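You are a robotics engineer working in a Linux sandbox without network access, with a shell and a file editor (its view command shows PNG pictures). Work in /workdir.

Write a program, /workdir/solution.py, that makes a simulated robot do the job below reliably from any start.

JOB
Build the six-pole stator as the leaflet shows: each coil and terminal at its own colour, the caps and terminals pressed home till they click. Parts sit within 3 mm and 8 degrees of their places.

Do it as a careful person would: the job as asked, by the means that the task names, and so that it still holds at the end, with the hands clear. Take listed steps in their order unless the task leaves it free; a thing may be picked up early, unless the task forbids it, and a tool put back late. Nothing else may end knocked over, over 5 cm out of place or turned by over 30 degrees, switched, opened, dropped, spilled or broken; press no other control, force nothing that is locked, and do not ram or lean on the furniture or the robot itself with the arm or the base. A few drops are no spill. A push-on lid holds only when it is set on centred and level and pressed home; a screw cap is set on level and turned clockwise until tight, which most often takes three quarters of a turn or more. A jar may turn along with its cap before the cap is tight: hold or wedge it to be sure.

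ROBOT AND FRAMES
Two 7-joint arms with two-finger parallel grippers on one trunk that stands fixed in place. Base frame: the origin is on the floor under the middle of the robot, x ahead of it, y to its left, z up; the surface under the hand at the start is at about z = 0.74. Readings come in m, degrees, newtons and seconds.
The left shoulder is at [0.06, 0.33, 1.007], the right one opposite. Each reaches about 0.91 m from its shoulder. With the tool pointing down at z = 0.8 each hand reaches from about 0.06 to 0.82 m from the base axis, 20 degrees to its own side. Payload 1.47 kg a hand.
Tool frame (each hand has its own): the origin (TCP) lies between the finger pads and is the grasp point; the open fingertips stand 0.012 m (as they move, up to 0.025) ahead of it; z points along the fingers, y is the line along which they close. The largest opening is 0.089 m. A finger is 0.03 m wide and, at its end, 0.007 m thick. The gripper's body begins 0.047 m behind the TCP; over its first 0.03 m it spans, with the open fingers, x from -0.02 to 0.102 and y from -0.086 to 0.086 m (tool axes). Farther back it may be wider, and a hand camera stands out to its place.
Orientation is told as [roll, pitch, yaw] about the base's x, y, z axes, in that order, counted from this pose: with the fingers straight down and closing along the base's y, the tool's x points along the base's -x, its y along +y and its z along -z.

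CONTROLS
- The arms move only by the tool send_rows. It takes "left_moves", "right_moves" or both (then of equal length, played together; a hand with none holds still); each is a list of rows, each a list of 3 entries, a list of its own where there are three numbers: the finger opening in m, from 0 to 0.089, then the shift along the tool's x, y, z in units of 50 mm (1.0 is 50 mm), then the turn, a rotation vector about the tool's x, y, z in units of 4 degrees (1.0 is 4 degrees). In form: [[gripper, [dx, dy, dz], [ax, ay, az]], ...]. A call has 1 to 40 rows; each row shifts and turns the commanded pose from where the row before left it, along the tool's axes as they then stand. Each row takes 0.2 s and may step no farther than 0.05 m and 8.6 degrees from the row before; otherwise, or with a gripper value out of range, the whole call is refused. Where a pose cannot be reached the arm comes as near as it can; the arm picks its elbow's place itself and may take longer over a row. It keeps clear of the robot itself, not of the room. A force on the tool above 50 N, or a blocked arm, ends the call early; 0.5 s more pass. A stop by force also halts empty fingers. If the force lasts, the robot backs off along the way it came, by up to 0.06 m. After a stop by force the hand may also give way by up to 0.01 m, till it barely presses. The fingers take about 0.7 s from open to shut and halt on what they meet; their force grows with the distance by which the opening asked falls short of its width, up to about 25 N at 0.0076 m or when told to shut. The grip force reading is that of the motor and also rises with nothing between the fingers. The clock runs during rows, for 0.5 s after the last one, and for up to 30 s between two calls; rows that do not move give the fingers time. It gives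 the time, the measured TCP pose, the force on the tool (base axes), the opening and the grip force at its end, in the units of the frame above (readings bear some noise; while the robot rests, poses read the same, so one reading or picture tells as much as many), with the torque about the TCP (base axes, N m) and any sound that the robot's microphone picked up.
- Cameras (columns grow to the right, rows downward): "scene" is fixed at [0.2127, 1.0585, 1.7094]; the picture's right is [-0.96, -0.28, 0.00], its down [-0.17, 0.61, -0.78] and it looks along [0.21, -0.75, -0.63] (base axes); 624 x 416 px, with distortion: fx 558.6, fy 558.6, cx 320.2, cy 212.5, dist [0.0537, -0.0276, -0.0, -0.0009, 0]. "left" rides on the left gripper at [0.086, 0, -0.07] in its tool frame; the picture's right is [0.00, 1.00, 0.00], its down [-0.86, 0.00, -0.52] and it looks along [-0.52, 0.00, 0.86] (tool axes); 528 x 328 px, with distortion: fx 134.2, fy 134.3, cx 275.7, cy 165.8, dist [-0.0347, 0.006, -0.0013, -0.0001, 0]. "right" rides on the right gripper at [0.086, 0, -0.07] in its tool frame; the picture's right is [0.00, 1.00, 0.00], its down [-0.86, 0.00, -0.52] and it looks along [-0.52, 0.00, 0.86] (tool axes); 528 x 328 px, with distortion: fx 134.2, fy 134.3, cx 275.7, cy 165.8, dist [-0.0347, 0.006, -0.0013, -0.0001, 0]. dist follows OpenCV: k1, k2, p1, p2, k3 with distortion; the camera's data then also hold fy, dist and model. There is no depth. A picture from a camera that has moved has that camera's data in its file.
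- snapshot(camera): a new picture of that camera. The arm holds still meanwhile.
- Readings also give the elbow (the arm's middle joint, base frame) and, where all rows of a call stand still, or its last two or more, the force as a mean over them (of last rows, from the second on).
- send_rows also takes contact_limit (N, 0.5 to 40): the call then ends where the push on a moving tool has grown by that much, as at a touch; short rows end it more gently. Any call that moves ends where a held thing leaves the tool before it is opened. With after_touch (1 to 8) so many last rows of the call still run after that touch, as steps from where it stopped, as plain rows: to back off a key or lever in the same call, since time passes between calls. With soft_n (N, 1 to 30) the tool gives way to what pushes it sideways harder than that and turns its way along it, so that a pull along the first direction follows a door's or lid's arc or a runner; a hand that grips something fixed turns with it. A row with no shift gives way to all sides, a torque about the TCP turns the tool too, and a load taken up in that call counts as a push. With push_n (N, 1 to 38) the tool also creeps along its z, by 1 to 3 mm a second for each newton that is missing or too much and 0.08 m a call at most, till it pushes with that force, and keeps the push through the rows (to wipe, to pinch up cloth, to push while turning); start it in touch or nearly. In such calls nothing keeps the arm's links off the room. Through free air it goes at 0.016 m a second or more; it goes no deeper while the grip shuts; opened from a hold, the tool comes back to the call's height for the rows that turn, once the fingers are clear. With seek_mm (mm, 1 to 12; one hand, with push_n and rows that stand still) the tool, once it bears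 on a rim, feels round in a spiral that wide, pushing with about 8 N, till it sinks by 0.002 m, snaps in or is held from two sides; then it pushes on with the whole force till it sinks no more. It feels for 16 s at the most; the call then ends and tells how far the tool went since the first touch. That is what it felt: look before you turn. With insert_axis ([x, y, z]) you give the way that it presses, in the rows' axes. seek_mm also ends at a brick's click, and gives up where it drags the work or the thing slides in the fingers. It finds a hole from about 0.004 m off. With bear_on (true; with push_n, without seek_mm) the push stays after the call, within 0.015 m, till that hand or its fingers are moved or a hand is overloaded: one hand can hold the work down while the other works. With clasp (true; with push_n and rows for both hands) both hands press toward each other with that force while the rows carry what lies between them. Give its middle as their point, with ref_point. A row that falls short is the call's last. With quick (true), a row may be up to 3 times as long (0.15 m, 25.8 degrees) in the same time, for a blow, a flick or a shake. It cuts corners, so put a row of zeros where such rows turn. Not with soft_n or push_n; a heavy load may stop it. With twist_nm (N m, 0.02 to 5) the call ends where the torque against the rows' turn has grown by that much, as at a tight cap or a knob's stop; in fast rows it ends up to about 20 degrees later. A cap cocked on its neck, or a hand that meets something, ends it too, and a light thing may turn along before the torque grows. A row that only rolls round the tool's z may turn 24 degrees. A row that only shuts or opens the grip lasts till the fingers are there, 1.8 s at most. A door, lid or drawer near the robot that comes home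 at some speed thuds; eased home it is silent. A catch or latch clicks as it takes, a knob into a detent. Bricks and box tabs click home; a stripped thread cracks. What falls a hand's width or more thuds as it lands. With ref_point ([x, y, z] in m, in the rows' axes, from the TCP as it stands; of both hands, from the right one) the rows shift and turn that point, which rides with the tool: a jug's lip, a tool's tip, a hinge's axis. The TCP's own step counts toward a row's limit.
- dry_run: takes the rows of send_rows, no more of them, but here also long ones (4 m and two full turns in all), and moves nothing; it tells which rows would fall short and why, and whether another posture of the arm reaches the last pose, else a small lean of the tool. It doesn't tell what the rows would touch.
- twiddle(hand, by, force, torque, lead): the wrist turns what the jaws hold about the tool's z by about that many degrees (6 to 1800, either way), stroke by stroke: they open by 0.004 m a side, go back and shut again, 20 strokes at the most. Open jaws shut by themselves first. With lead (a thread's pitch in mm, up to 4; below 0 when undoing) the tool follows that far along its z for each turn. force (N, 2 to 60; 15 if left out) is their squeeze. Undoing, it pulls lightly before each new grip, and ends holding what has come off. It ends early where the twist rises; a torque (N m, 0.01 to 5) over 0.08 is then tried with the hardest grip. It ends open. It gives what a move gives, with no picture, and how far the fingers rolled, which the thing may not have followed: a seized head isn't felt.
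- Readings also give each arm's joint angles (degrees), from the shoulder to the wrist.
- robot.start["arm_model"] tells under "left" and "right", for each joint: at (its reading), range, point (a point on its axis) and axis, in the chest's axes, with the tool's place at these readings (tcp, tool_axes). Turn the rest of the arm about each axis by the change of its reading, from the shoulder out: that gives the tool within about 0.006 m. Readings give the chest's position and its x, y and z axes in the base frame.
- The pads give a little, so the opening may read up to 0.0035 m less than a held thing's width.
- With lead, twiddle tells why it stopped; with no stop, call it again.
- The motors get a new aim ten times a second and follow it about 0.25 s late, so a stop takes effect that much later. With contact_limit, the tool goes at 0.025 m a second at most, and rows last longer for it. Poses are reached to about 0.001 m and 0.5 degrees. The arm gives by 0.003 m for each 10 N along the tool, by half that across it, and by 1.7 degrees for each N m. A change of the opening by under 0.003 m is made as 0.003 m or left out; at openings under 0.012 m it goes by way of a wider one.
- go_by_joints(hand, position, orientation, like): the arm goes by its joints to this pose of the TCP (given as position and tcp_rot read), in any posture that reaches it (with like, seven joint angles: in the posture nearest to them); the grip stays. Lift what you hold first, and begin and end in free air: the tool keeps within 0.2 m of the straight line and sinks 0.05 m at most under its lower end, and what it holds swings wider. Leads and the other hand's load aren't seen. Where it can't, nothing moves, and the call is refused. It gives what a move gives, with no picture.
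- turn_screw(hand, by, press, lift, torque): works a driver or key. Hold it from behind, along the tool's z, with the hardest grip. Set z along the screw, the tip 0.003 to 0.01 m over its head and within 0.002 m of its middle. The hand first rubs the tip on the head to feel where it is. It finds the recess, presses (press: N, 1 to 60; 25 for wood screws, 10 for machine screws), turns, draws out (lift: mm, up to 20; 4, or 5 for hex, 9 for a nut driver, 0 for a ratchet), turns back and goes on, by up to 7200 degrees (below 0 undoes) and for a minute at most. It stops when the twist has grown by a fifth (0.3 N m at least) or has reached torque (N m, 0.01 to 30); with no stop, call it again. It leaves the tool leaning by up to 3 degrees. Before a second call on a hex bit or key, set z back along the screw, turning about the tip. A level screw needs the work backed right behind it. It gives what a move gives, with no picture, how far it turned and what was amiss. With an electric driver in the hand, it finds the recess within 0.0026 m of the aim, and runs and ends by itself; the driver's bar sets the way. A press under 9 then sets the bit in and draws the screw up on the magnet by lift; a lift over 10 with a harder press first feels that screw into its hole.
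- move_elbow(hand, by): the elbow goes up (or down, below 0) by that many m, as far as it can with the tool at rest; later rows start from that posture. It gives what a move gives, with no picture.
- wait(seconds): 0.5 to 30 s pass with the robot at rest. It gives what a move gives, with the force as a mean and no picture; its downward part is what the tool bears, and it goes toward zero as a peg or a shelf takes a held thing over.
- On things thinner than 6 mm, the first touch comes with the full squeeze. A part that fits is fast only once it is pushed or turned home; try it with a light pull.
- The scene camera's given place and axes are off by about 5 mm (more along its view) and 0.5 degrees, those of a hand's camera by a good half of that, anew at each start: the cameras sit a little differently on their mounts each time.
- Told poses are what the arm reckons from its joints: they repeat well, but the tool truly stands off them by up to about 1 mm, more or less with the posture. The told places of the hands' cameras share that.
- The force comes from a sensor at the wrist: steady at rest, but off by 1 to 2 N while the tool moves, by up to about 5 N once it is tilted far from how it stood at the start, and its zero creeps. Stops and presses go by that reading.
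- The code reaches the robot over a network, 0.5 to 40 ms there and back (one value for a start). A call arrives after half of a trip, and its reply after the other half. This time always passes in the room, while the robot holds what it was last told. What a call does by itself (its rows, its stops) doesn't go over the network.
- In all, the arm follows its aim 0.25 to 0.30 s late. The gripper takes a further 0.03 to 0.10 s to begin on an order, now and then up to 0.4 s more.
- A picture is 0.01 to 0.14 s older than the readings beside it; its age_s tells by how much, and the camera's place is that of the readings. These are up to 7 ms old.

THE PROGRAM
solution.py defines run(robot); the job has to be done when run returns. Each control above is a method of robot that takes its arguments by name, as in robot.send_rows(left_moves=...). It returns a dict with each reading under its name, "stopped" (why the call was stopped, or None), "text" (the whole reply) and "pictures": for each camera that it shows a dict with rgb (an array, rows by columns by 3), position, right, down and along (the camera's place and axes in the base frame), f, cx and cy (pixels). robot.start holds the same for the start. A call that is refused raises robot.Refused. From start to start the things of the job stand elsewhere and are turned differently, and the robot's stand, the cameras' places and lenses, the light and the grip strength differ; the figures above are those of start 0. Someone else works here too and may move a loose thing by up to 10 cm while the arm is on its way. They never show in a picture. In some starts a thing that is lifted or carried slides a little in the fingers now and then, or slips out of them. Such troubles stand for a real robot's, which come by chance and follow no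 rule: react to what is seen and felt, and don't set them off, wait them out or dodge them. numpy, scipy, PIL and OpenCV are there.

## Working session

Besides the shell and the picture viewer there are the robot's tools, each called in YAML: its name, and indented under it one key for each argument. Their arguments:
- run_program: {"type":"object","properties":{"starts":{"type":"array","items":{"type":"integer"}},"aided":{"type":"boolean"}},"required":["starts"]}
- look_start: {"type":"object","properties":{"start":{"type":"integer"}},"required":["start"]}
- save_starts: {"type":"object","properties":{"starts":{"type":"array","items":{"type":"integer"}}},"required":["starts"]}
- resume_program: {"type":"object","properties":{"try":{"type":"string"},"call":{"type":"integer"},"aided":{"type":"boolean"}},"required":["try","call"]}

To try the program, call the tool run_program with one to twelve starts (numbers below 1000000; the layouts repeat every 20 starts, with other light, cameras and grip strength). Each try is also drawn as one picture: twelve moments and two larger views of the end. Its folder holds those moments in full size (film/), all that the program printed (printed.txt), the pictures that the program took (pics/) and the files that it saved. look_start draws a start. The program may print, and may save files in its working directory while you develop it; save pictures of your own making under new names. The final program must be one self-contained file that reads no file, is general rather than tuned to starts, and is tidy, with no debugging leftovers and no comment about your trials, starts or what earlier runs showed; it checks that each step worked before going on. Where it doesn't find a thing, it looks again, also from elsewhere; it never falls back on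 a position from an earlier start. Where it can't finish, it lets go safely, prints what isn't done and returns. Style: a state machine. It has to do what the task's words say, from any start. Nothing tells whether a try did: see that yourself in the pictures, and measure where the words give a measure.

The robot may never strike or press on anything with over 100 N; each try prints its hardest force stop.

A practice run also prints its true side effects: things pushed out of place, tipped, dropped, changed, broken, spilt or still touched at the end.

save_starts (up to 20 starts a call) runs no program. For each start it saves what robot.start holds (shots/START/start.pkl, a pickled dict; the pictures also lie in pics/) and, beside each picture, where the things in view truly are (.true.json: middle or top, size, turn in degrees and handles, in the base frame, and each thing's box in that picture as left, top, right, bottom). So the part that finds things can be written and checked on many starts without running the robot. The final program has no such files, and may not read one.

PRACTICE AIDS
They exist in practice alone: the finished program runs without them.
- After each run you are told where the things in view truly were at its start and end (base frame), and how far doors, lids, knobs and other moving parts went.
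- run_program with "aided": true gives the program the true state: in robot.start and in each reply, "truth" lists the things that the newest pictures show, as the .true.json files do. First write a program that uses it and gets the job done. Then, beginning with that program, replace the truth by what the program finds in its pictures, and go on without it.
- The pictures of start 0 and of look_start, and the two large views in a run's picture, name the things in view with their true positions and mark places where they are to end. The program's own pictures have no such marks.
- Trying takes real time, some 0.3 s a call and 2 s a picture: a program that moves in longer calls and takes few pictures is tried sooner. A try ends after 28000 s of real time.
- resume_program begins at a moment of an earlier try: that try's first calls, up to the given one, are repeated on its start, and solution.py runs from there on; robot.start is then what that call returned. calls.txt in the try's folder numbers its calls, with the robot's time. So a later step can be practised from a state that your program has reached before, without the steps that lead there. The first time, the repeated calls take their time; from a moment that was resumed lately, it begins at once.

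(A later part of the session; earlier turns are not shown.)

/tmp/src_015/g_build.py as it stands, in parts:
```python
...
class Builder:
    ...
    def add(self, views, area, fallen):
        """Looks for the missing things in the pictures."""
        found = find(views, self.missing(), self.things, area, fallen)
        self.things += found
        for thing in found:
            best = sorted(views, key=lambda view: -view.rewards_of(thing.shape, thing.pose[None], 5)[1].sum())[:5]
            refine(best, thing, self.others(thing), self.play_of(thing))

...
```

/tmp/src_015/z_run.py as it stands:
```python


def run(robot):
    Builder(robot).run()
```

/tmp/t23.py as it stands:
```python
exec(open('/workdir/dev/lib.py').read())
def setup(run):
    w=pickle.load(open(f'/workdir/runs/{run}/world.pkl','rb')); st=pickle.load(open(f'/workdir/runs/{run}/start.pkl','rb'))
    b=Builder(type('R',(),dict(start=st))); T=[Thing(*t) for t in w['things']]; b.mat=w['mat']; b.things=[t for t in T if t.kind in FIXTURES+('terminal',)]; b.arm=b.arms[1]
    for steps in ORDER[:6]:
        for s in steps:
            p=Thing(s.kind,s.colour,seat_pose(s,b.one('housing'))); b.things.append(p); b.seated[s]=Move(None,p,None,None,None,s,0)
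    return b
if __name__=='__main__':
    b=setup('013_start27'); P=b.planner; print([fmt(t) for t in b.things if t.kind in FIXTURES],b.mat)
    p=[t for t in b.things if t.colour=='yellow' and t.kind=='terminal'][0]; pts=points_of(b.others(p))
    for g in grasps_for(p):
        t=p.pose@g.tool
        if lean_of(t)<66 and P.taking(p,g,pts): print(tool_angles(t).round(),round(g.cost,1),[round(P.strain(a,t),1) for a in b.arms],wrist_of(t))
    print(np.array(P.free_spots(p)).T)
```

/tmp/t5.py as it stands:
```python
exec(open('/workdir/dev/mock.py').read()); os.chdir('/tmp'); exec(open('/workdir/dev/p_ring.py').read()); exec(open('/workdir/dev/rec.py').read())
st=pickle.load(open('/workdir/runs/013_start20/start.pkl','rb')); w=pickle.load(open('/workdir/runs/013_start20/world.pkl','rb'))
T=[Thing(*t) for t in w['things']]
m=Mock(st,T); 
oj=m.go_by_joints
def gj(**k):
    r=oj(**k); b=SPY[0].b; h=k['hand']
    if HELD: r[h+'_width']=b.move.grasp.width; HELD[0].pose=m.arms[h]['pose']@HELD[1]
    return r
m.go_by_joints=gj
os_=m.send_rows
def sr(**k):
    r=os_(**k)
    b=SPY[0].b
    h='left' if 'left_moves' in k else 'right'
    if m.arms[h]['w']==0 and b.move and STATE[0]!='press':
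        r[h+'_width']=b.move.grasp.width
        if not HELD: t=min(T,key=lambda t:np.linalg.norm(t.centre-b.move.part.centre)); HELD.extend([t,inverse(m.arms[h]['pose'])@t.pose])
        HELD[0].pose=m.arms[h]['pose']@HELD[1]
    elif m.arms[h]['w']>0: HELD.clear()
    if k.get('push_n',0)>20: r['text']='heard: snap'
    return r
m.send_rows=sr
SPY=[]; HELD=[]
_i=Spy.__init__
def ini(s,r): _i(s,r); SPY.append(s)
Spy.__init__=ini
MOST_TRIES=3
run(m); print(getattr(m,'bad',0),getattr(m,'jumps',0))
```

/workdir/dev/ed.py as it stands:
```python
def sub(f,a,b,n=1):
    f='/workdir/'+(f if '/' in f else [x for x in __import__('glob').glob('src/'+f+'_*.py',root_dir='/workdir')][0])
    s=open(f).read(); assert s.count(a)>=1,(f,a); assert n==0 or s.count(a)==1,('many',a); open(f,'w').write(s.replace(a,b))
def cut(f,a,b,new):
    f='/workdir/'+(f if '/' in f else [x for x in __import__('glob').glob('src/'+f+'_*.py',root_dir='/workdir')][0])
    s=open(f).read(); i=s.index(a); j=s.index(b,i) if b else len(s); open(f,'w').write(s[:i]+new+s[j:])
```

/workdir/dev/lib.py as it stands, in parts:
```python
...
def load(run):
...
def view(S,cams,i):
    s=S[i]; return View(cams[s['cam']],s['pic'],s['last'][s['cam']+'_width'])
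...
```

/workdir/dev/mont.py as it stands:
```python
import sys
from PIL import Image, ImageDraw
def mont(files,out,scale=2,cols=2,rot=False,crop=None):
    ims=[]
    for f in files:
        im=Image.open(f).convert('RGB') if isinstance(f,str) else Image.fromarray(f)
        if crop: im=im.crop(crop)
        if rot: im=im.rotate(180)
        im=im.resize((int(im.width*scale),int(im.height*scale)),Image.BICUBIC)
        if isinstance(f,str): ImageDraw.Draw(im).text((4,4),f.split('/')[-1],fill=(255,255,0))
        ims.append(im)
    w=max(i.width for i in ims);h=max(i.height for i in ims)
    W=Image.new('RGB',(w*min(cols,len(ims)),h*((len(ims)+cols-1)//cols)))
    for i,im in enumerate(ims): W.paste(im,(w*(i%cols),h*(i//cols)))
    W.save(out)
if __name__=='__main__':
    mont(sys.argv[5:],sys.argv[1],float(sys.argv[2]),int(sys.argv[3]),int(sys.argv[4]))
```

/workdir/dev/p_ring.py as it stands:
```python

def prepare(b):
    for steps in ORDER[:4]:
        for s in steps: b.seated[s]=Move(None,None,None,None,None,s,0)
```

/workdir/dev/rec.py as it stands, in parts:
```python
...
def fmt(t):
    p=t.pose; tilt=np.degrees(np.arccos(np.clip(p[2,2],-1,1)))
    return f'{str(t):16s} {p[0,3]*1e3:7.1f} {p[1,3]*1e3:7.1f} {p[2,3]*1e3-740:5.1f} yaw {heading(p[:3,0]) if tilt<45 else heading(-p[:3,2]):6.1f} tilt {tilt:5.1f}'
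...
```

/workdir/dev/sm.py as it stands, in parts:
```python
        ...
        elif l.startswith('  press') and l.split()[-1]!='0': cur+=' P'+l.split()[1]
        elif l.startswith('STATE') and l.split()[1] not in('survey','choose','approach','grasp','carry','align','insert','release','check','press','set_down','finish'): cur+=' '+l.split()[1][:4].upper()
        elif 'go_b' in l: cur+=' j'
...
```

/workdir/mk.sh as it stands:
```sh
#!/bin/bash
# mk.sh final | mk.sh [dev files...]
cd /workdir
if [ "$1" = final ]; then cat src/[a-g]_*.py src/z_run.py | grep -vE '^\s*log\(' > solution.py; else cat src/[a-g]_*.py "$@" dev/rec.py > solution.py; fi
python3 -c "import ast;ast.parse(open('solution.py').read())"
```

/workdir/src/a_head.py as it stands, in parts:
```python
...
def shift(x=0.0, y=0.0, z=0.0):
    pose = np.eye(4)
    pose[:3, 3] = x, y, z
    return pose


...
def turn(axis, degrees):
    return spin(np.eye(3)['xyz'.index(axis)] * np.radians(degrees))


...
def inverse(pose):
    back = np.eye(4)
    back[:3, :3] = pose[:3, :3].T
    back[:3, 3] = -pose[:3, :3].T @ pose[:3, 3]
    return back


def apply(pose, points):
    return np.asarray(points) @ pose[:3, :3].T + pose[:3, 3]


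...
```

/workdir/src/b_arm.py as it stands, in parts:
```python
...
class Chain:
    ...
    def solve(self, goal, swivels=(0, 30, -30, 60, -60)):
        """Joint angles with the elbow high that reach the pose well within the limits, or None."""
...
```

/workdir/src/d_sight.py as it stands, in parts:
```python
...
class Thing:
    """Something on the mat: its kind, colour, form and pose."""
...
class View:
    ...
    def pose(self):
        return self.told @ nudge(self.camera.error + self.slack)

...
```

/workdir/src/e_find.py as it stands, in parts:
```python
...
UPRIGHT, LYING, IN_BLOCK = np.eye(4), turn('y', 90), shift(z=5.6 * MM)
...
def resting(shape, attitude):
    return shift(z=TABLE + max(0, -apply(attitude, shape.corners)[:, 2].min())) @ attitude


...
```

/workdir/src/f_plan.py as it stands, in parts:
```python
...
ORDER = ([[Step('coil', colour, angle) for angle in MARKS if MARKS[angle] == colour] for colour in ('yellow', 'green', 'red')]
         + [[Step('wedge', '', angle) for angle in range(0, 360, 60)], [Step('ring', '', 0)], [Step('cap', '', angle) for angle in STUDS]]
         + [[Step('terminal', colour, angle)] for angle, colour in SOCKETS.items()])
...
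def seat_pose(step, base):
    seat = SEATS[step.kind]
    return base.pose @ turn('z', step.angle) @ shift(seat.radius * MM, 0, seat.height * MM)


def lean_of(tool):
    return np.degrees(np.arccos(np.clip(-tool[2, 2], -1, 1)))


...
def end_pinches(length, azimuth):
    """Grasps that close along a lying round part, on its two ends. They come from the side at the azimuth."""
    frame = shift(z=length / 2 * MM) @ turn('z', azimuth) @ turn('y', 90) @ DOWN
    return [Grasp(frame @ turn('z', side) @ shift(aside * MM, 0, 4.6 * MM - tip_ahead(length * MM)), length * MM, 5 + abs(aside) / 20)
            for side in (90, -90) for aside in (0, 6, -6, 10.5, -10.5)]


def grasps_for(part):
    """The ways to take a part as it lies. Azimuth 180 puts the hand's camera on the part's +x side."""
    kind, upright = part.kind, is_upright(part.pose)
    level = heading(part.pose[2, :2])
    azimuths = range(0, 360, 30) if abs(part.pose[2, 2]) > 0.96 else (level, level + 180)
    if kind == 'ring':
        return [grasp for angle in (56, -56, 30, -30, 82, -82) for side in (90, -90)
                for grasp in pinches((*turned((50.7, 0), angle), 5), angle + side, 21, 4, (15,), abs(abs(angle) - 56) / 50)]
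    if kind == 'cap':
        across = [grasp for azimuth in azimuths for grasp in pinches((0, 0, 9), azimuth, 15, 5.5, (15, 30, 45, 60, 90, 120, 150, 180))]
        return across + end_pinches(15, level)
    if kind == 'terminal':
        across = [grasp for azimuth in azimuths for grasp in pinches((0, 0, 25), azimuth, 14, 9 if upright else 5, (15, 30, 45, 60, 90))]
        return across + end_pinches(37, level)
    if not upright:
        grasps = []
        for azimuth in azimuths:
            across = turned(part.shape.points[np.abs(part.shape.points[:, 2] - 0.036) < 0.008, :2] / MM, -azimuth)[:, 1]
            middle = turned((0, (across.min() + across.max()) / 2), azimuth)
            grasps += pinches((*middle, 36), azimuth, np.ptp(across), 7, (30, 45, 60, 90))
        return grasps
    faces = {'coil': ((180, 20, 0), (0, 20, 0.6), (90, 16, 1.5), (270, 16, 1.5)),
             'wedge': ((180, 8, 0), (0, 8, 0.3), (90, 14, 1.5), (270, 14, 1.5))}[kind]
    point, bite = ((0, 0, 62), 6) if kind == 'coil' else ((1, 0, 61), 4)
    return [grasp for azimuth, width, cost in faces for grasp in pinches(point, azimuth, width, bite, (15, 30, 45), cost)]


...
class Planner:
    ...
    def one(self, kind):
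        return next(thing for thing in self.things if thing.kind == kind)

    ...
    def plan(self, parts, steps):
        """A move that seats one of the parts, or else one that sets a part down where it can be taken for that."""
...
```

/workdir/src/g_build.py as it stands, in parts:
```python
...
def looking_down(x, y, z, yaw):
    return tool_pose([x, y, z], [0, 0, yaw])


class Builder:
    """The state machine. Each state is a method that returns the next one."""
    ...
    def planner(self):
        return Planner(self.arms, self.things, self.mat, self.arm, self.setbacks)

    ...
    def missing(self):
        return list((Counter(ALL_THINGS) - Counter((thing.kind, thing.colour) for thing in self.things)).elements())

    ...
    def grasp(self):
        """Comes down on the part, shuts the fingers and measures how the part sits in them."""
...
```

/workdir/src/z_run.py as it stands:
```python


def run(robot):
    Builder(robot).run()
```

```bash
cd /workdir; cat > /tmp/t24.py <<'EOF'
__name__='x'; exec(open('/tmp/t23.py').read())
b=setup('013_start27'); c=b.arms[1].chain
for x in (0.20,0.22,0.24,0.26,0.28,0.3):
    for z in (0.765,0.88):
        t=looking_down(x,-.33,z,0); j=c.solve(t); c.limits,L=c.limits+[-9,9],c.limits; k=c.solve(t); c.limits=L
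        print(x,z,j is not None,None if k is None else np.degrees(k).round())
EOF
python3 /tmp/t24.py; cat dev/reach.py | head -30
```

```text
0.2 0.765 False [ -0. -67.  -0. 196.   0.  50. 180.]
0.2 0.88 False [ -0. -83.  -0. 181.   0.  83. 180.]
0.22 0.765 False [ -0. -47.  -0. 191.   0.  35. 180.]
0.22 0.88 True [ -0. -74.  -0. 179.   0.  75. 180.]
0.24 0.765 False [ -0. -35.  -0. 187.   0.  28. 180.]
0.24 0.88 True [ -0. -65.  -0. 176.   0.  69. 180.]
0.26 0.765 False [ -0. -27.  -0. 183.   0.  25. 180.]
0.26 0.88 True [ -0. -57.  -0. 173.   0.  63. 180.]
0.28 0.765 True [  0. -21.  -0. 179.   0.  22. 180.]
0.28 0.88 True [ -0. -50.  -0. 171.   0.  59. 180.]
0.3 0.765 True [  0. -16.  -0. 175.   0.  21. 180.]
0.3 0.88 True [ -0. -43.   0. 168.   0.  56. 180.]
import pickle,json,time
for f in ('a_head','b_arm'): exec(open(f'/workdir/src/{f}.py').read())
np.set_printoptions(precision=0,suppress=True,linewidth=170)
s=pickle.load(open('/workdir/shots/1/start.pkl','rb'))
for side,sg in(('left',1),('right',-1)):
    c=Chain(s,side)
    for x,y,yaw,z in ((0.33,0.14,5,.97),(0.55,0.14,5,.97),(0.55,0.42,5,.97),(0.55,0.42,25,.97),(0.33,0.42,30,.97),(0.33,0.42,50,.97),(0.42,0.28,180,.97),(0.46,0.03,180,.9),(0.5,0.0,270,.9),(0.54,0.03,90,.9),(0.25,0.33,180,0.82),(0.27,0.33,180,0.82)):
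        q=c.solve(tool_pose([x,sg*y,z],[0,0,sg*yaw])); print(side,x,y,yaw,None if q is None else np.degrees(q))
    for r in (0.3,0.45,0.6,0.7):
        print(r,[yaw for yaw in range(-30,30,2) if c.solve(tool_pose([0.06+r,0.33*sg,0.82],[0,0,yaw])) is None])
```

```bash
cd /workdir; python3 - <<'EOF'
exec(open('/workdir/dev/ed.py').read())
sub('f',"(15, 30, 45, 60, 90))]\n        return across + end_pinches(37","(15, 30, 45, 60, 90, 105, 120, 135))]\n        return across + end_pinches(37")
EOF
cat > /tmp/t25.py <<'EOF'
__name__='x'; exec(open('/tmp/t23.py').read())
rng=np.random.default_rng(int(sys.argv[2])); b=setup(sys.argv[1]); b.things=[t for t in b.things if t.kind!='terminal']; B=b.one('block'); res=Counter(); t0=time.time()
while sum(res.values())<40:
    k=rng.integers(3); base=list(b.things)
    for s in [x[0] for x in ORDER[6:6+k]]: b.things.append(Thing(s.kind,s.colour,seat_pose(s,b.one('ring'))))
    step=ORDER[6+k][0]; p=Thing('terminal',step.colour,None); rest=resting(p.shape,LYING); rest=shift(*-apply(rest,p.shape.centre)[:2])@rest
    d=rng.uniform(-1,1,2)*((.045,.1) if sum(res.values())%2 else (.085,.2))
    p.pose=shift(*B.pose[:2,3]+d)@turn('z',rng.uniform(0,360))@rest@turn('z',rng.uniform(0,360))
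    gap=min(t.shape.gap(apply(inverse(t.pose)@p.pose,p.shape.points)).min() for t in b.things)
    if gap>0:
        b.things.append(p); t=time.time(); m=b.planner.plan([p],[step])
        r='none' if m is None else f"{'seat' if m.step else 'stage'}{m.arm.side[0]}{lean_of(p.pose@m.grasp.tool):.0f}{'E' if m.grasp.width>.03 else ''}"; res[r]+=1
        if m is None or time.time()-t>8: print(r,fmt(p),(d*1e3).round(),round(gap*1e3,1),round(time.time()-t))
    b.things=base
print(sys.argv[1],dict(res),round(time.time()-t0))
EOF
python3 /tmp/t25.py 013_start27 1 & python3 /tmp/t25.py 015_start46 2; wait; python3 /tmp/t5.py;  grep -E 'STATE' /tmp/log.txt | awk '{printf "%s ",$2}' | cut -c1-900
```

```text
015_start46 {'stager0': 9, 'stager0E': 8, 'seatr60': 15, 'seatr45': 7, 'stager30': 1} 12
none yellow terminal    358.5  -102.8   7.0 yaw  138.8 tilt  90.0 [ 71. 131.] 7.6 2
none red terminal       281.7  -306.0   7.0 yaw  -66.9 tilt  90.0 [-27. -43.] 3.4 1
none red terminal       317.4  -196.1   7.0 yaw  124.2 tilt  90.0 [27. 34.] 0.6 1
013_start27 {'seatr60': 13, 'seatr45': 4, 'stager0E': 6, 'stager0': 7, 'none': 3, 'stager15': 4, 'stager30': 2, 'stager45': 1} 14
Not done: ring at 0 degrees, cap at 0 degrees, cap at 112 degrees, cap at -112 degrees, red terminal at 210 degrees, green terminal at 180 degrees, yellow terminal at 150 degrees
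42 2
survey choose approach grasp carry align put_back carry set_down release choose approach grasp carry set_down release choose approach grasp carry align put_back carry set_down release choose finish 
```

```bash
cd /workdir; cat > /tmp/t6.py <<'EOF'
exec(open('/workdir/dev/lib.py').read())
LOGS=[]
def log(*a): LOGS.append(a)
def world(run):
    S,cams=load(run); w=pickle.load(open(f'/workdir/runs/{run}/world.pkl','rb'))
    for h in cams: cams[h].error=w['errors'][h]
    V=[view(S,cams,i) for i in range(len(S)) if S[i]['tag']=='survey']; LOGS.clear()
    b=Builder.__new__(Builder); b.things=[Thing(*t) for t in w['things'] if t[0]!='terminal']; b.mat=w['mat']; b.add(V,False)
    print(run,b.missing())
    for t in b.things:
        if t.kind=='terminal': print('  ',fmt(t))
    print([(a[1].split()[0],a[1].split()[-1],round(float(a[2]),2)) for a in LOGS if 'guess' in a[0] and a[2]>0.1])
for r in sys.argv[1:]: world(r)
EOF
python3 /tmp/t6.py 015_start44 015_start46 015_start48; sed -i 's/^MOST_TRIES=3/MOST_TRIES=3; _bf=best_fit; best_fit=lambda *a: max(.6,_bf(*a))/' /tmp/t5.py; python3 /tmp/t5.py;  grep -E 'STATE' /tmp/log.txt | awk '{printf "%s ",$2}' | cut -c1-1200
```

```text
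015_start44 []
   green terminal     458.0  -104.3   7.0 yaw  -19.9 tilt  90.0
   yellow terminal    322.8  -280.4   7.0 yaw  155.8 tilt  90.0
   red terminal       400.3  -196.2   5.6 yaw  -16.9 tilt   0.0
[('green', '90.0', 0.75), ('yellow', '90.0', 0.72), ('red', '0.0', 0.4)]
015_start46 []
   yellow terminal    346.5  -370.6   7.0 yaw  151.1 tilt  90.0
   green terminal     351.2  -238.7   7.0 yaw   54.2 tilt  90.0
   red terminal       399.0  -295.0   5.6 yaw  -14.2 tilt   0.0
[('yellow', '90.0', 0.7), ('green', '90.0', 0.61), ('red', '0.0', 0.32)]
015_start48 []
   yellow terminal    299.3  -337.1   5.6 yaw  -12.2 tilt   0.0
   green terminal     266.2  -217.3   7.0 yaw  -38.7 tilt  90.0
   red terminal       232.1  -245.4   7.0 yaw  134.0 tilt  90.0
[('yellow', '0.0', 0.77), ('green', '90.0', 0.76), ('red', '90.0', 0.67)]
Done.
78 6
survey choose approach grasp carry align insert release check note_seated choose approach grasp carry align insert release check press note_seated choose approach grasp carry align insert release check press note_seated choose approach grasp carry align insert release check press note_seated choose approach grasp carry align insert release check press note_seated choose approach grasp carry align insert release check press note_seated choose approach grasp carry align insert release check press note_seated choose inspect finish 
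```

```bash
cd /workdir; ./mk.sh
```

```text
(no output)
```

run_program:
  starts: [64,67,71,68,70,79]
  aided: true

```text
start 64: the program ran to its end; ended at 805 s after 383 calls; force stops 0; side effects: none; picture: runs/016_start64/film.png
truly, at the start (base frame, m): yellow-topped pole coil middle [0.388, 0.215, 0.774], turned -32.0 degrees; green-topped pole coil middle [0.515, 0.175, 0.774], turned -125.0 degrees; red-topped pole coil middle [0.351, 0.375, 0.774], turned -68.0 degrees; yellow-topped pole coil middle [0.386, 0.112, 0.774], turned -86.0 degrees; green-topped pole coil middle [0.348, 0.28, 0.774], turned -68.0 degrees; red-topped pole coil middle [0.513, 0.277, 0.774], turned 25.0 degrees; cream pole wedge middle [0.617, 0.315, 0.774], turned -141.0 degrees; cream pole wedge middle [0.605, 0.401, 0.774], turned 28.0 degrees; cream pole wedge middle [0.522, 0.364, 0.774], turned -14.0 degrees; cream pole wedge middle [0.588, 0.231, 0.774], turned 50.0 degrees; cream pole wedge middle [0.755, 0.327, 0.774], turned -52.0 degrees; cream pole wedge middle [0.454, 0.208, 0.774], turned -143.0 degrees; black connection ring middle [0.561, -0.19, 0.747], turned -81.0 degrees; white push cap middle [0.448, -0.305, 0.747], turned 135.0 degrees; white push cap middle [0.501, -0.348, 0.747], turned 10.0 degrees; white push cap middle [0.562, -0.309, 0.747], turned 110.0 degrees
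truly, at the end (base frame, m): yellow-topped pole coil middle [0.52, -0.028, 0.78], turned -90.0 degrees; green-topped pole coil middle [0.561, -0.004, 0.78], turned -30.0 degrees; red-topped pole coil middle [0.562, 0.044, 0.78], turned 29.0 degrees; yellow-topped pole coil middle [0.52, 0.068, 0.78], turned 90.0 degrees; green-topped pole coil middle [0.478, 0.044, 0.78], turned 149.0 degrees; red-topped pole coil middle [0.537, 0.23, 0.757], turned 25.0 degrees; cream pole wedge middle [0.617, 0.315, 0.774], turned -141.0 degrees; cream pole wedge middle [0.605, 0.401, 0.774], turned 28.0 degrees; cream pole wedge middle [0.522, 0.364, 0.774], turned -14.0 degrees; cream pole wedge middle [0.588, 0.231, 0.774], turned 50.0 degrees; cream pole wedge middle [0.755, 0.327, 0.774], turned -52.0 degrees; cream pole wedge middle [0.454, 0.208, 0.774], turned -143.0 degrees; black connection ring middle [0.561, -0.19, 0.747], turned -81.0 degrees; white push cap middle [0.448, -0.305, 0.747], turned 135.0 degrees; white push cap middle [0.501, -0.348, 0.747], turned 10.0 degrees; white push cap middle [0.562, -0.309, 0.747], turned 110.0 degrees
Not done: red coil at 210 degrees, wedge at 0 degrees, wedge at 60 degrees, wedge at 120 degrees, wedge at 180 degrees, wedge at 240 degrees, wedge at 300 degrees, ring at 0 degrees, cap at 0 degrees, cap at 112 degrees, cap at -112 degrees, red terminal at 210 degrees, green terminal at 180 degrees, yellow terminal at 150 degrees

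start 67: the program ran to its end; ended at 1688 s after 984 calls; force stops 1, the hardest at 50 N; side effects: none; picture: runs/016_start67/film.png
truly, at the start (base frame, m): yellow-topped pole coil middle [0.249, 0.122, 0.774], turned 80.0 degrees; green-topped pole coil middle [0.473, 0.205, 0.774], turned -150.0 degrees; red-topped pole coil middle [0.422, 0.343, 0.774], turned 53.0 degrees; yellow-topped pole coil middle [0.419, 0.114, 0.774], turned -108.0 degrees; green-topped pole coil middle [0.282, 0.221, 0.774], turned 52.0 degrees; red-topped pole coil middle [0.537, 0.253, 0.774], turned 161.0 degrees; cream pole wedge middle [0.357, 0.141, 0.774], turned 55.0 degrees; cream pole wedge middle [0.259, -0.063, 0.774], turned -97.0 degrees; cream pole wedge middle [0.347, 0.332, 0.774], turned 138.0 degrees; cream pole wedge middle [0.27, 0.015, 0.774], turned -147.0 degrees; cream pole wedge middle [0.456, 0.416, 0.774], turned -161.0 degrees; cream pole wedge middle [0.275, 0.311, 0.774], turned -125.0 degrees; black connection ring middle [0.427, -0.276, 0.747], turned -86.0 degrees; white push cap middle [0.532, -0.279, 0.747], turned -63.0 degrees; white push cap middle [0.515, -0.427, 0.747], turned 77.0 degrees; white push cap middle [0.568, -0.258, 0.747], turned -33.0 degrees
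truly, at the end (base frame, m): yellow-topped pole coil middle [0.42, -0.079, 0.78], turned -89.0 degrees; green-topped pole coil middle [0.378, -0.006, 0.78], turned 150.0 degrees; red-topped pole coil middle [0.462, -0.006, 0.78], turned 30.0 degrees; yellow-topped pole coil middle [0.42, 0.018, 0.78], turned 90.0 degrees; green-topped pole coil middle [0.462, -0.053, 0.78], turned -32.0 degrees; red-topped pole coil middle [0.378, -0.054, 0.78], turned -150.0 degrees; cream pole wedge middle [0.394, 0.014, 0.78], turned 120.0 degrees; cream pole wedge middle [0.446, 0.016, 0.78], turned 60.0 degrees; cream pole wedge middle [0.367, -0.031, 0.78], turned -179.0 degrees; cream pole wedge middle [0.473, -0.03, 0.78], turned 0.0 degrees; cream pole wedge middle [0.446, -0.073, 0.78], turned -62.0 degrees; cream pole wedge middle [0.394, -0.076, 0.78], turned -120.0 degrees; black connection ring middle [0.43, -0.03, 0.821], turned -90.0 degrees; white push cap middle [0.392, 0.04, 0.831], turned -44.0 degrees; white push cap middle [0.392, -0.101, 0.831], turned 118.0 degrees; white push cap middle [0.496, -0.03, 0.831], turned 59.0 degrees
Done.

start 71: the program ran to its end; ended at 430 s after 203 calls; force stops 0; side effects: none; picture: runs/016_start71/film.png
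truly, at the start (base frame, m): yellow-topped pole coil middle [0.4, 0.141, 0.774], turned -26.0 degrees; green-topped pole coil middle [0.541, 0.322, 0.774], turned -124.0 degrees; red-topped pole coil middle [0.465, 0.413, 0.774], turned 133.0 degrees; yellow-topped pole coil middle [0.724, 0.225, 0.774], turned 31.0 degrees; green-topped pole coil middle [0.571, 0.228, 0.774], turned 153.0 degrees; red-topped pole coil middle [0.62, 0.429, 0.774], turned -44.0 degrees; cream pole wedge middle [0.843, 0.428, 0.774], turned 78.0 degrees; cream pole wedge middle [0.744, 0.127, 0.774], turned 173.0 degrees; cream pole wedge middle [0.715, 0.285, 0.774], turned 124.0 degrees; cream pole wedge middle [0.632, 0.205, 0.774], turned 148.0 degrees; cream pole wedge middle [0.464, 0.287, 0.774], turned -73.0 degrees; cream pole wedge middle [0.689, 0.541, 0.774], turned -34.0 degrees; black connection ring middle [0.586, -0.13, 0.747], turned -111.0 degrees; white push cap middle [0.465, -0.257, 0.747], turned 64.0 degrees; white push cap middle [0.609, -0.3, 0.747], turned 40.0 degrees; white push cap middle [0.712, -0.355, 0.747], turned 44.0 degrees
truly, at the end (base frame, m): yellow-topped pole coil middle [0.57, 0.021, 0.78], turned -90.0 degrees; green-topped pole coil middle [0.541, 0.322, 0.774], turned -124.0 degrees; red-topped pole coil middle [0.465, 0.413, 0.774], turned 133.0 degrees; yellow-topped pole coil middle [0.57, 0.118, 0.78], turned 90.0 degrees; green-topped pole coil middle [0.612, 0.046, 0.78], turned -30.0 degrees; red-topped pole coil middle [0.62, 0.429, 0.774], turned -44.0 degrees; cream pole wedge middle [0.843, 0.428, 0.774], turned 78.0 degrees; cream pole wedge middle [0.744, 0.127, 0.774], turned 173.0 degrees; cream pole wedge middle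 [0.715, 0.285, 0.774], turned 124.0 degrees; cream pole wedge middle [0.632, 0.205, 0.774], turned 148.0 degrees; cream pole wedge middle [0.464, 0.287, 0.774], turned -73.0 degrees; cream pole wedge middle [0.689, 0.541, 0.774], turned -34.0 degrees; black connection ring middle [0.586, -0.13, 0.747], turned -111.0 degrees; white push cap middle [0.465, -0.257, 0.747], turned 64.0 degrees; white push cap middle [0.609, -0.3, 0.747], turned 40.0 degrees; white push cap middle [0.712, -0.355, 0.747], turned 44.0 degrees
Not done: green coil at 150 degrees, red coil at 30 degrees, red coil at 210 degrees, wedge at 0 degrees, wedge at 60 degrees, wedge at 120 degrees, wedge at 180 degrees, wedge at 240 degrees, wedge at 300 degrees, ring at 0 degrees, cap at 0 degrees, cap at 112 degrees, cap at -112 degrees, red terminal at 210 degrees, green terminal at 180 degrees, yellow terminal at 150 degrees

start 68: the program ran to its end; ended at 1097 s after 586 calls; force stops 0; side effects: none; picture: runs/016_start68/film.png
truly, at the start (base frame, m): yellow-topped pole coil middle [0.385, 0.15, 0.774], turned 172.0 degrees; green-topped pole coil middle [0.526, 0.171, 0.774], turned -24.0 degrees; red-topped pole coil middle [0.287, 0.321, 0.774], turned -125.0 degrees; yellow-topped pole coil middle [0.302, 0.028, 0.774], turned 180.0 degrees; green-topped pole coil middle [0.297, 0.092, 0.774], turned -79.0 degrees; red-topped pole coil middle [0.379, 0.214, 0.774], turned 99.0 degrees; cream pole wedge middle [0.468, 0.131, 0.774], turned 74.0 degrees; cream pole wedge middle [0.566, 0.072, 0.774], turned -22.0 degrees; cream pole wedge middle [0.52, 0.333, 0.774], turned -70.0 degrees; cream pole wedge middle [0.368, 0.284, 0.774], turned -117.0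 degrees; cream pole wedge middle [0.544, -0.126, 0.774], turned 131.0 degrees; cream pole wedge middle [0.255, 0.391, 0.774], turned 175.0 degrees; black connection ring middle [0.44, -0.266, 0.747], turned -180.0 degrees; white push cap middle [0.25, -0.339, 0.747], turned -97.0 degrees; white push cap middle [0.512, -0.379, 0.747], turned 58.0 degrees; white push cap middle [0.568, -0.351, 0.747], turned 0.0 degrees
truly, at the end (base frame, m): yellow-topped pole coil middle [0.419, -0.129, 0.78], turned -90.0 degrees; green-topped pole coil middle [0.462, -0.105, 0.78], turned -30.0 degrees; red-topped pole coil middle [0.378, -0.104, 0.78], turned -150.0 degrees; yellow-topped pole coil middle [0.421, -0.032, 0.78], turned 92.0 degrees; green-topped pole coil middle [0.378, -0.055, 0.78], turned 150.0 degrees; red-topped pole coil middle [0.463, -0.056, 0.78], turned 31.0 degrees; cream pole wedge middle [0.447, -0.035, 0.78], turned 61.0 degrees; cream pole wedge middle [0.472, -0.081, 0.78], turned 1.0 degrees; cream pole wedge middle [0.367, -0.081, 0.78], turned -180.0 degrees; cream pole wedge middle [0.394, -0.035, 0.78], turned 120.0 degrees; cream pole wedge middle [0.394, -0.125, 0.78], turned -119.0 degrees; cream pole wedge middle [0.446, -0.126, 0.78], turned -60.0 degrees; black connection ring middle [0.431, -0.08, 0.821], turned -90.0 degrees; white push cap middle [0.392, -0.151, 0.831], turned -25.0 degrees; white push cap middle [0.392, -0.01, 0.831], turned 144.0 degrees; white push cap middle [0.496, -0.08, 0.831], turned 167.0 degrees
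Done.

start 70: the program ran to its end; ended at 1212 s after 681 calls; force stops 0; side effects: none; picture: runs/016_start70/film.png
truly, at the start (base frame, m): yellow-topped pole coil middle [0.392, 0.135, 0.774], turned -104.0 degrees; green-topped pole coil middle [0.63, 0.323, 0.774], turned 138.0 degrees; red-topped pole coil middle [0.423, 0.387, 0.774], turned 131.0 degrees; yellow-topped pole coil middle [0.567, 0.211, 0.774], turned 41.0 degrees; green-topped pole coil middle [0.402, 0.214, 0.774], turned -58.0 degrees; red-topped pole coil middle [0.403, 0.313, 0.774], turned 39.0 degrees; cream pole wedge middle [0.633, 0.145, 0.774], turned -152.0 degrees; cream pole wedge middle [0.511, 0.299, 0.774], turned 108.0 degrees; cream pole wedge middle [0.704, 0.032, 0.774], turned -39.0 degrees; cream pole wedge middle [0.686, 0.166, 0.774], turned -156.0 degrees; cream pole wedge middle [0.569, 0.348, 0.774], turned -177.0 degrees; cream pole wedge middle [0.57, 0.301, 0.774], turned -22.0 degrees; black connection ring middle [0.523, -0.102, 0.747], turned -2.0 degrees; white push cap middle [0.488, -0.229, 0.747], turned 78.0 degrees; white push cap middle [0.638, -0.214, 0.747], turned -51.0 degrees; white push cap middle [0.619, -0.279, 0.747], turned -161.0 degrees
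truly, at the end (base frame, m): yellow-topped pole coil middle [0.52, 0.021, 0.78], turned -90.0 degrees; green-topped pole coil middle [0.478, 0.095, 0.78], turned 151.0 degrees; red-topped pole coil middle [0.477, 0.046, 0.78], turned -150.0 degrees; yellow-topped pole coil middle [0.521, 0.118, 0.78], turned 93.0 degrees; green-topped pole coil middle [0.562, 0.046, 0.78], turned -30.0 degrees; red-topped pole coil middle [0.563, 0.094, 0.78], turned 31.0 degrees; cream pole wedge middle [0.494, 0.116, 0.78], turned 121.0 degrees; cream pole wedge middle [0.546, 0.024, 0.78], turned -60.0 degrees; cream pole wedge middle [0.547, 0.115, 0.78], turned 60.0 degrees; cream pole wedge middle [0.468, 0.07, 0.78], turned -180.0 degrees; black connection ring middle [0.53, 0.07, 0.821], turned -90.0 degrees; white push cap middle [0.596, 0.07, 0.831], turned 91.0 degrees; white push cap middle [0.492, -0.001, 0.831], turned 34.0 degrees; white push cap middle [0.492, 0.14, 0.831], turned 124.0 degrees; yellow phase terminal middle [0.474, 0.097, 0.835], turned 122.0 degrees; green phase terminal middle [0.467, 0.07, 0.835], turned 180.0 degrees
Done.

start 79: the program ran to its end; ended at 693 s after 300 calls; force stops 0; side effects: none; picture: runs/016_start79/film.png
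truly, at the start (base frame, m): yellow-topped pole coil middle [0.448, 0.226, 0.774], turned 58.0 degrees; green-topped pole coil middle [0.641, 0.22, 0.774], turned 126.0 degrees; red-topped pole coil middle [0.427, 0.296, 0.774], turned -19.0 degrees; yellow-topped pole coil middle [0.547, 0.197, 0.774], turned -42.0 degrees; green-topped pole coil middle [0.351, 0.217, 0.774], turned -45.0 degrees; red-topped pole coil middle [0.505, 0.401, 0.774], turned 88.0 degrees; cream pole wedge middle [0.535, 0.334, 0.774], turned -94.0 degrees; cream pole wedge middle [0.378, 0.384, 0.774], turned -27.0 degrees; cream pole wedge middle [0.653, 0.135, 0.774], turned -134.0 degrees; cream pole wedge middle [0.421, 0.507, 0.774], turned 23.0 degrees; cream pole wedge middle [0.607, 0.294, 0.774], turned -37.0 degrees; cream pole wedge middle [0.738, 0.338, 0.774], turned 125.0 degrees; black connection ring middle [0.564, -0.14, 0.747], turned -11.0 degrees; white push cap middle [0.582, -0.295, 0.747], turned -174.0 degrees; white push cap middle [0.448, -0.368, 0.747], turned 151.0 degrees; white push cap middle [0.675, -0.301, 0.747], turned 41.0 degrees
truly, at the end (base frame, m): yellow-topped pole coil middle [0.52, 0.021, 0.78], turned -89.0 degrees; green-topped pole coil middle [0.571, 0.179, 0.757], turned 87.0 degrees; red-topped pole coil middle [0.427, 0.296, 0.774], turned -19.0 degrees; yellow-topped pole coil middle [0.52, 0.118, 0.78], turned 90.0 degrees; green-topped pole coil middle [0.561, 0.046, 0.78], turned -30.0 degrees; red-topped pole coil middle [0.505, 0.401, 0.774], turned 88.0 degrees; cream pole wedge middle [0.535, 0.334, 0.774], turned -94.0 degrees; cream pole wedge middle [0.378, 0.384, 0.774], turned -27.0 degrees; cream pole wedge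 middle [0.653, 0.135, 0.774], turned -134.0 degrees; cream pole wedge middle [0.421, 0.507, 0.774], turned 23.0 degrees; cream pole wedge middle [0.607, 0.294, 0.774], turned -37.0 degrees; cream pole wedge middle [0.738, 0.338, 0.774], turned 125.0 degrees; black connection ring middle [0.564, -0.14, 0.747], turned -11.0 degrees; white push cap middle [0.582, -0.295, 0.747], turned -174.0 degrees; white push cap middle [0.448, -0.368, 0.747], turned 151.0 degrees; white push cap middle [0.675, -0.301, 0.747], turned 41.0 degrees
Not done: green coil at 150 degrees, red coil at 30 degrees, red coil at 210 degrees, wedge at 0 degrees, wedge at 60 degrees, wedge at 120 degrees, wedge at 180 degrees, wedge at 240 degrees, wedge at 300 degrees, ring at 0 degrees, cap at 0 degrees, cap at 112 degrees, cap at -112 degrees, red terminal at 210 degrees, green terminal at 180 degrees, yellow terminal at 150 degrees
```

```bash
cd /workdir; sed -i "s/'set_down','finish')/'set_down','finish','note_seated','inspect')/; s/elif l.startswith('  stayed').*/elif l.startswith('  NONE'): cur+=' NONE'/" dev/sm.py; python3 dev/sm.py 016
```

```text
016_start64  | coR p0 | coL p37 p0 | coL p35 p0 | coL p0 | coL DROP SEAR j | coL thud DROP SEAR | coL p34 p0 NONE SEAR NONE SEAR NONE SEAR NONE SEAR NONE SEAR NONE SEAR NONE SEAR NONE SEAR j NONE SEAR j NONE SEAR NONE SEAR NONE SEAR j NONE SEAR
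016_start67  j | coR j p0 | coL p0 | coL DROP SEAR | coL DROP SEAR | coL p0 | coL p0 | coL p0 | coL j p-1 | weL p9 | weL p10 | weL p10 | weL p9 | weL p10 | weL p9 | riR thud DROP SEAR | riR | riR thud DROP SEAR | riR p17 p17 p17 p17 p17 p17 p17 p17 p17 p17 p17 p17 p17 p17 p17 p17 p17 p17 p17 PUT_ | riR> | riR> | riL p0 | caR j p5 p1 P22 | caR p1 P30 | caR p0 P22 | teR> | teR | teR p1 P22 | teR> | teR p1 P22 | teR> | teR j p12 p12 p11 p11 p12 p11 p12 p11 p11 p11 p11 p11 p11 p11 p11 p11 p11 p11 p10 PUT_ | teR> | teR p2 P22
016_start68  j | coR p0 | coR p0 | coR p0 | coL p0 | coL p0 | coL p0 | weL p10 | weL p9 | weL p9 | weL p10 | weR p9 | weL p10 | riR p0 | caR p1 P22 | caR p1 P30 | caR p0 P22 | teR j p0 P12 | teR p1 j P12 | teR p-1 P12
016_start70  | coR p0 | coL p0 | coL p0 | coL p0 | coL p0 | coL p0 | weL p9 | weL p9 | weL p10 | weL p9 | weL p9 | weL> | weL p11 | riL p0 | caR p5 p1 P22 | caR p5 p1 P30 | caR p1 P30 | teR> | teR j | teR j | teR j | teR> | teL j | teL j | teL> j | teL p0 P22 | teL p0 P22 | teL j p1 j P22
016_start71  j j | coR p0 | coL p0 | coL j p0 | coL | coL | coL | coL | coL | coL | coL | coL | coL | coL | coL | coL
016_start79  | coL p0 | coL p-1 | coL thud DROP SEAR | coL DROP SEAR | coL p0 NONE SEAR NONE SEAR NONE SEAR NONE SEAR NONE SEAR NONE SEAR NONE SEAR NONE SEAR NONE SEAR NONE SEAR NONE SEAR NONE SEAR NONE SEAR
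```

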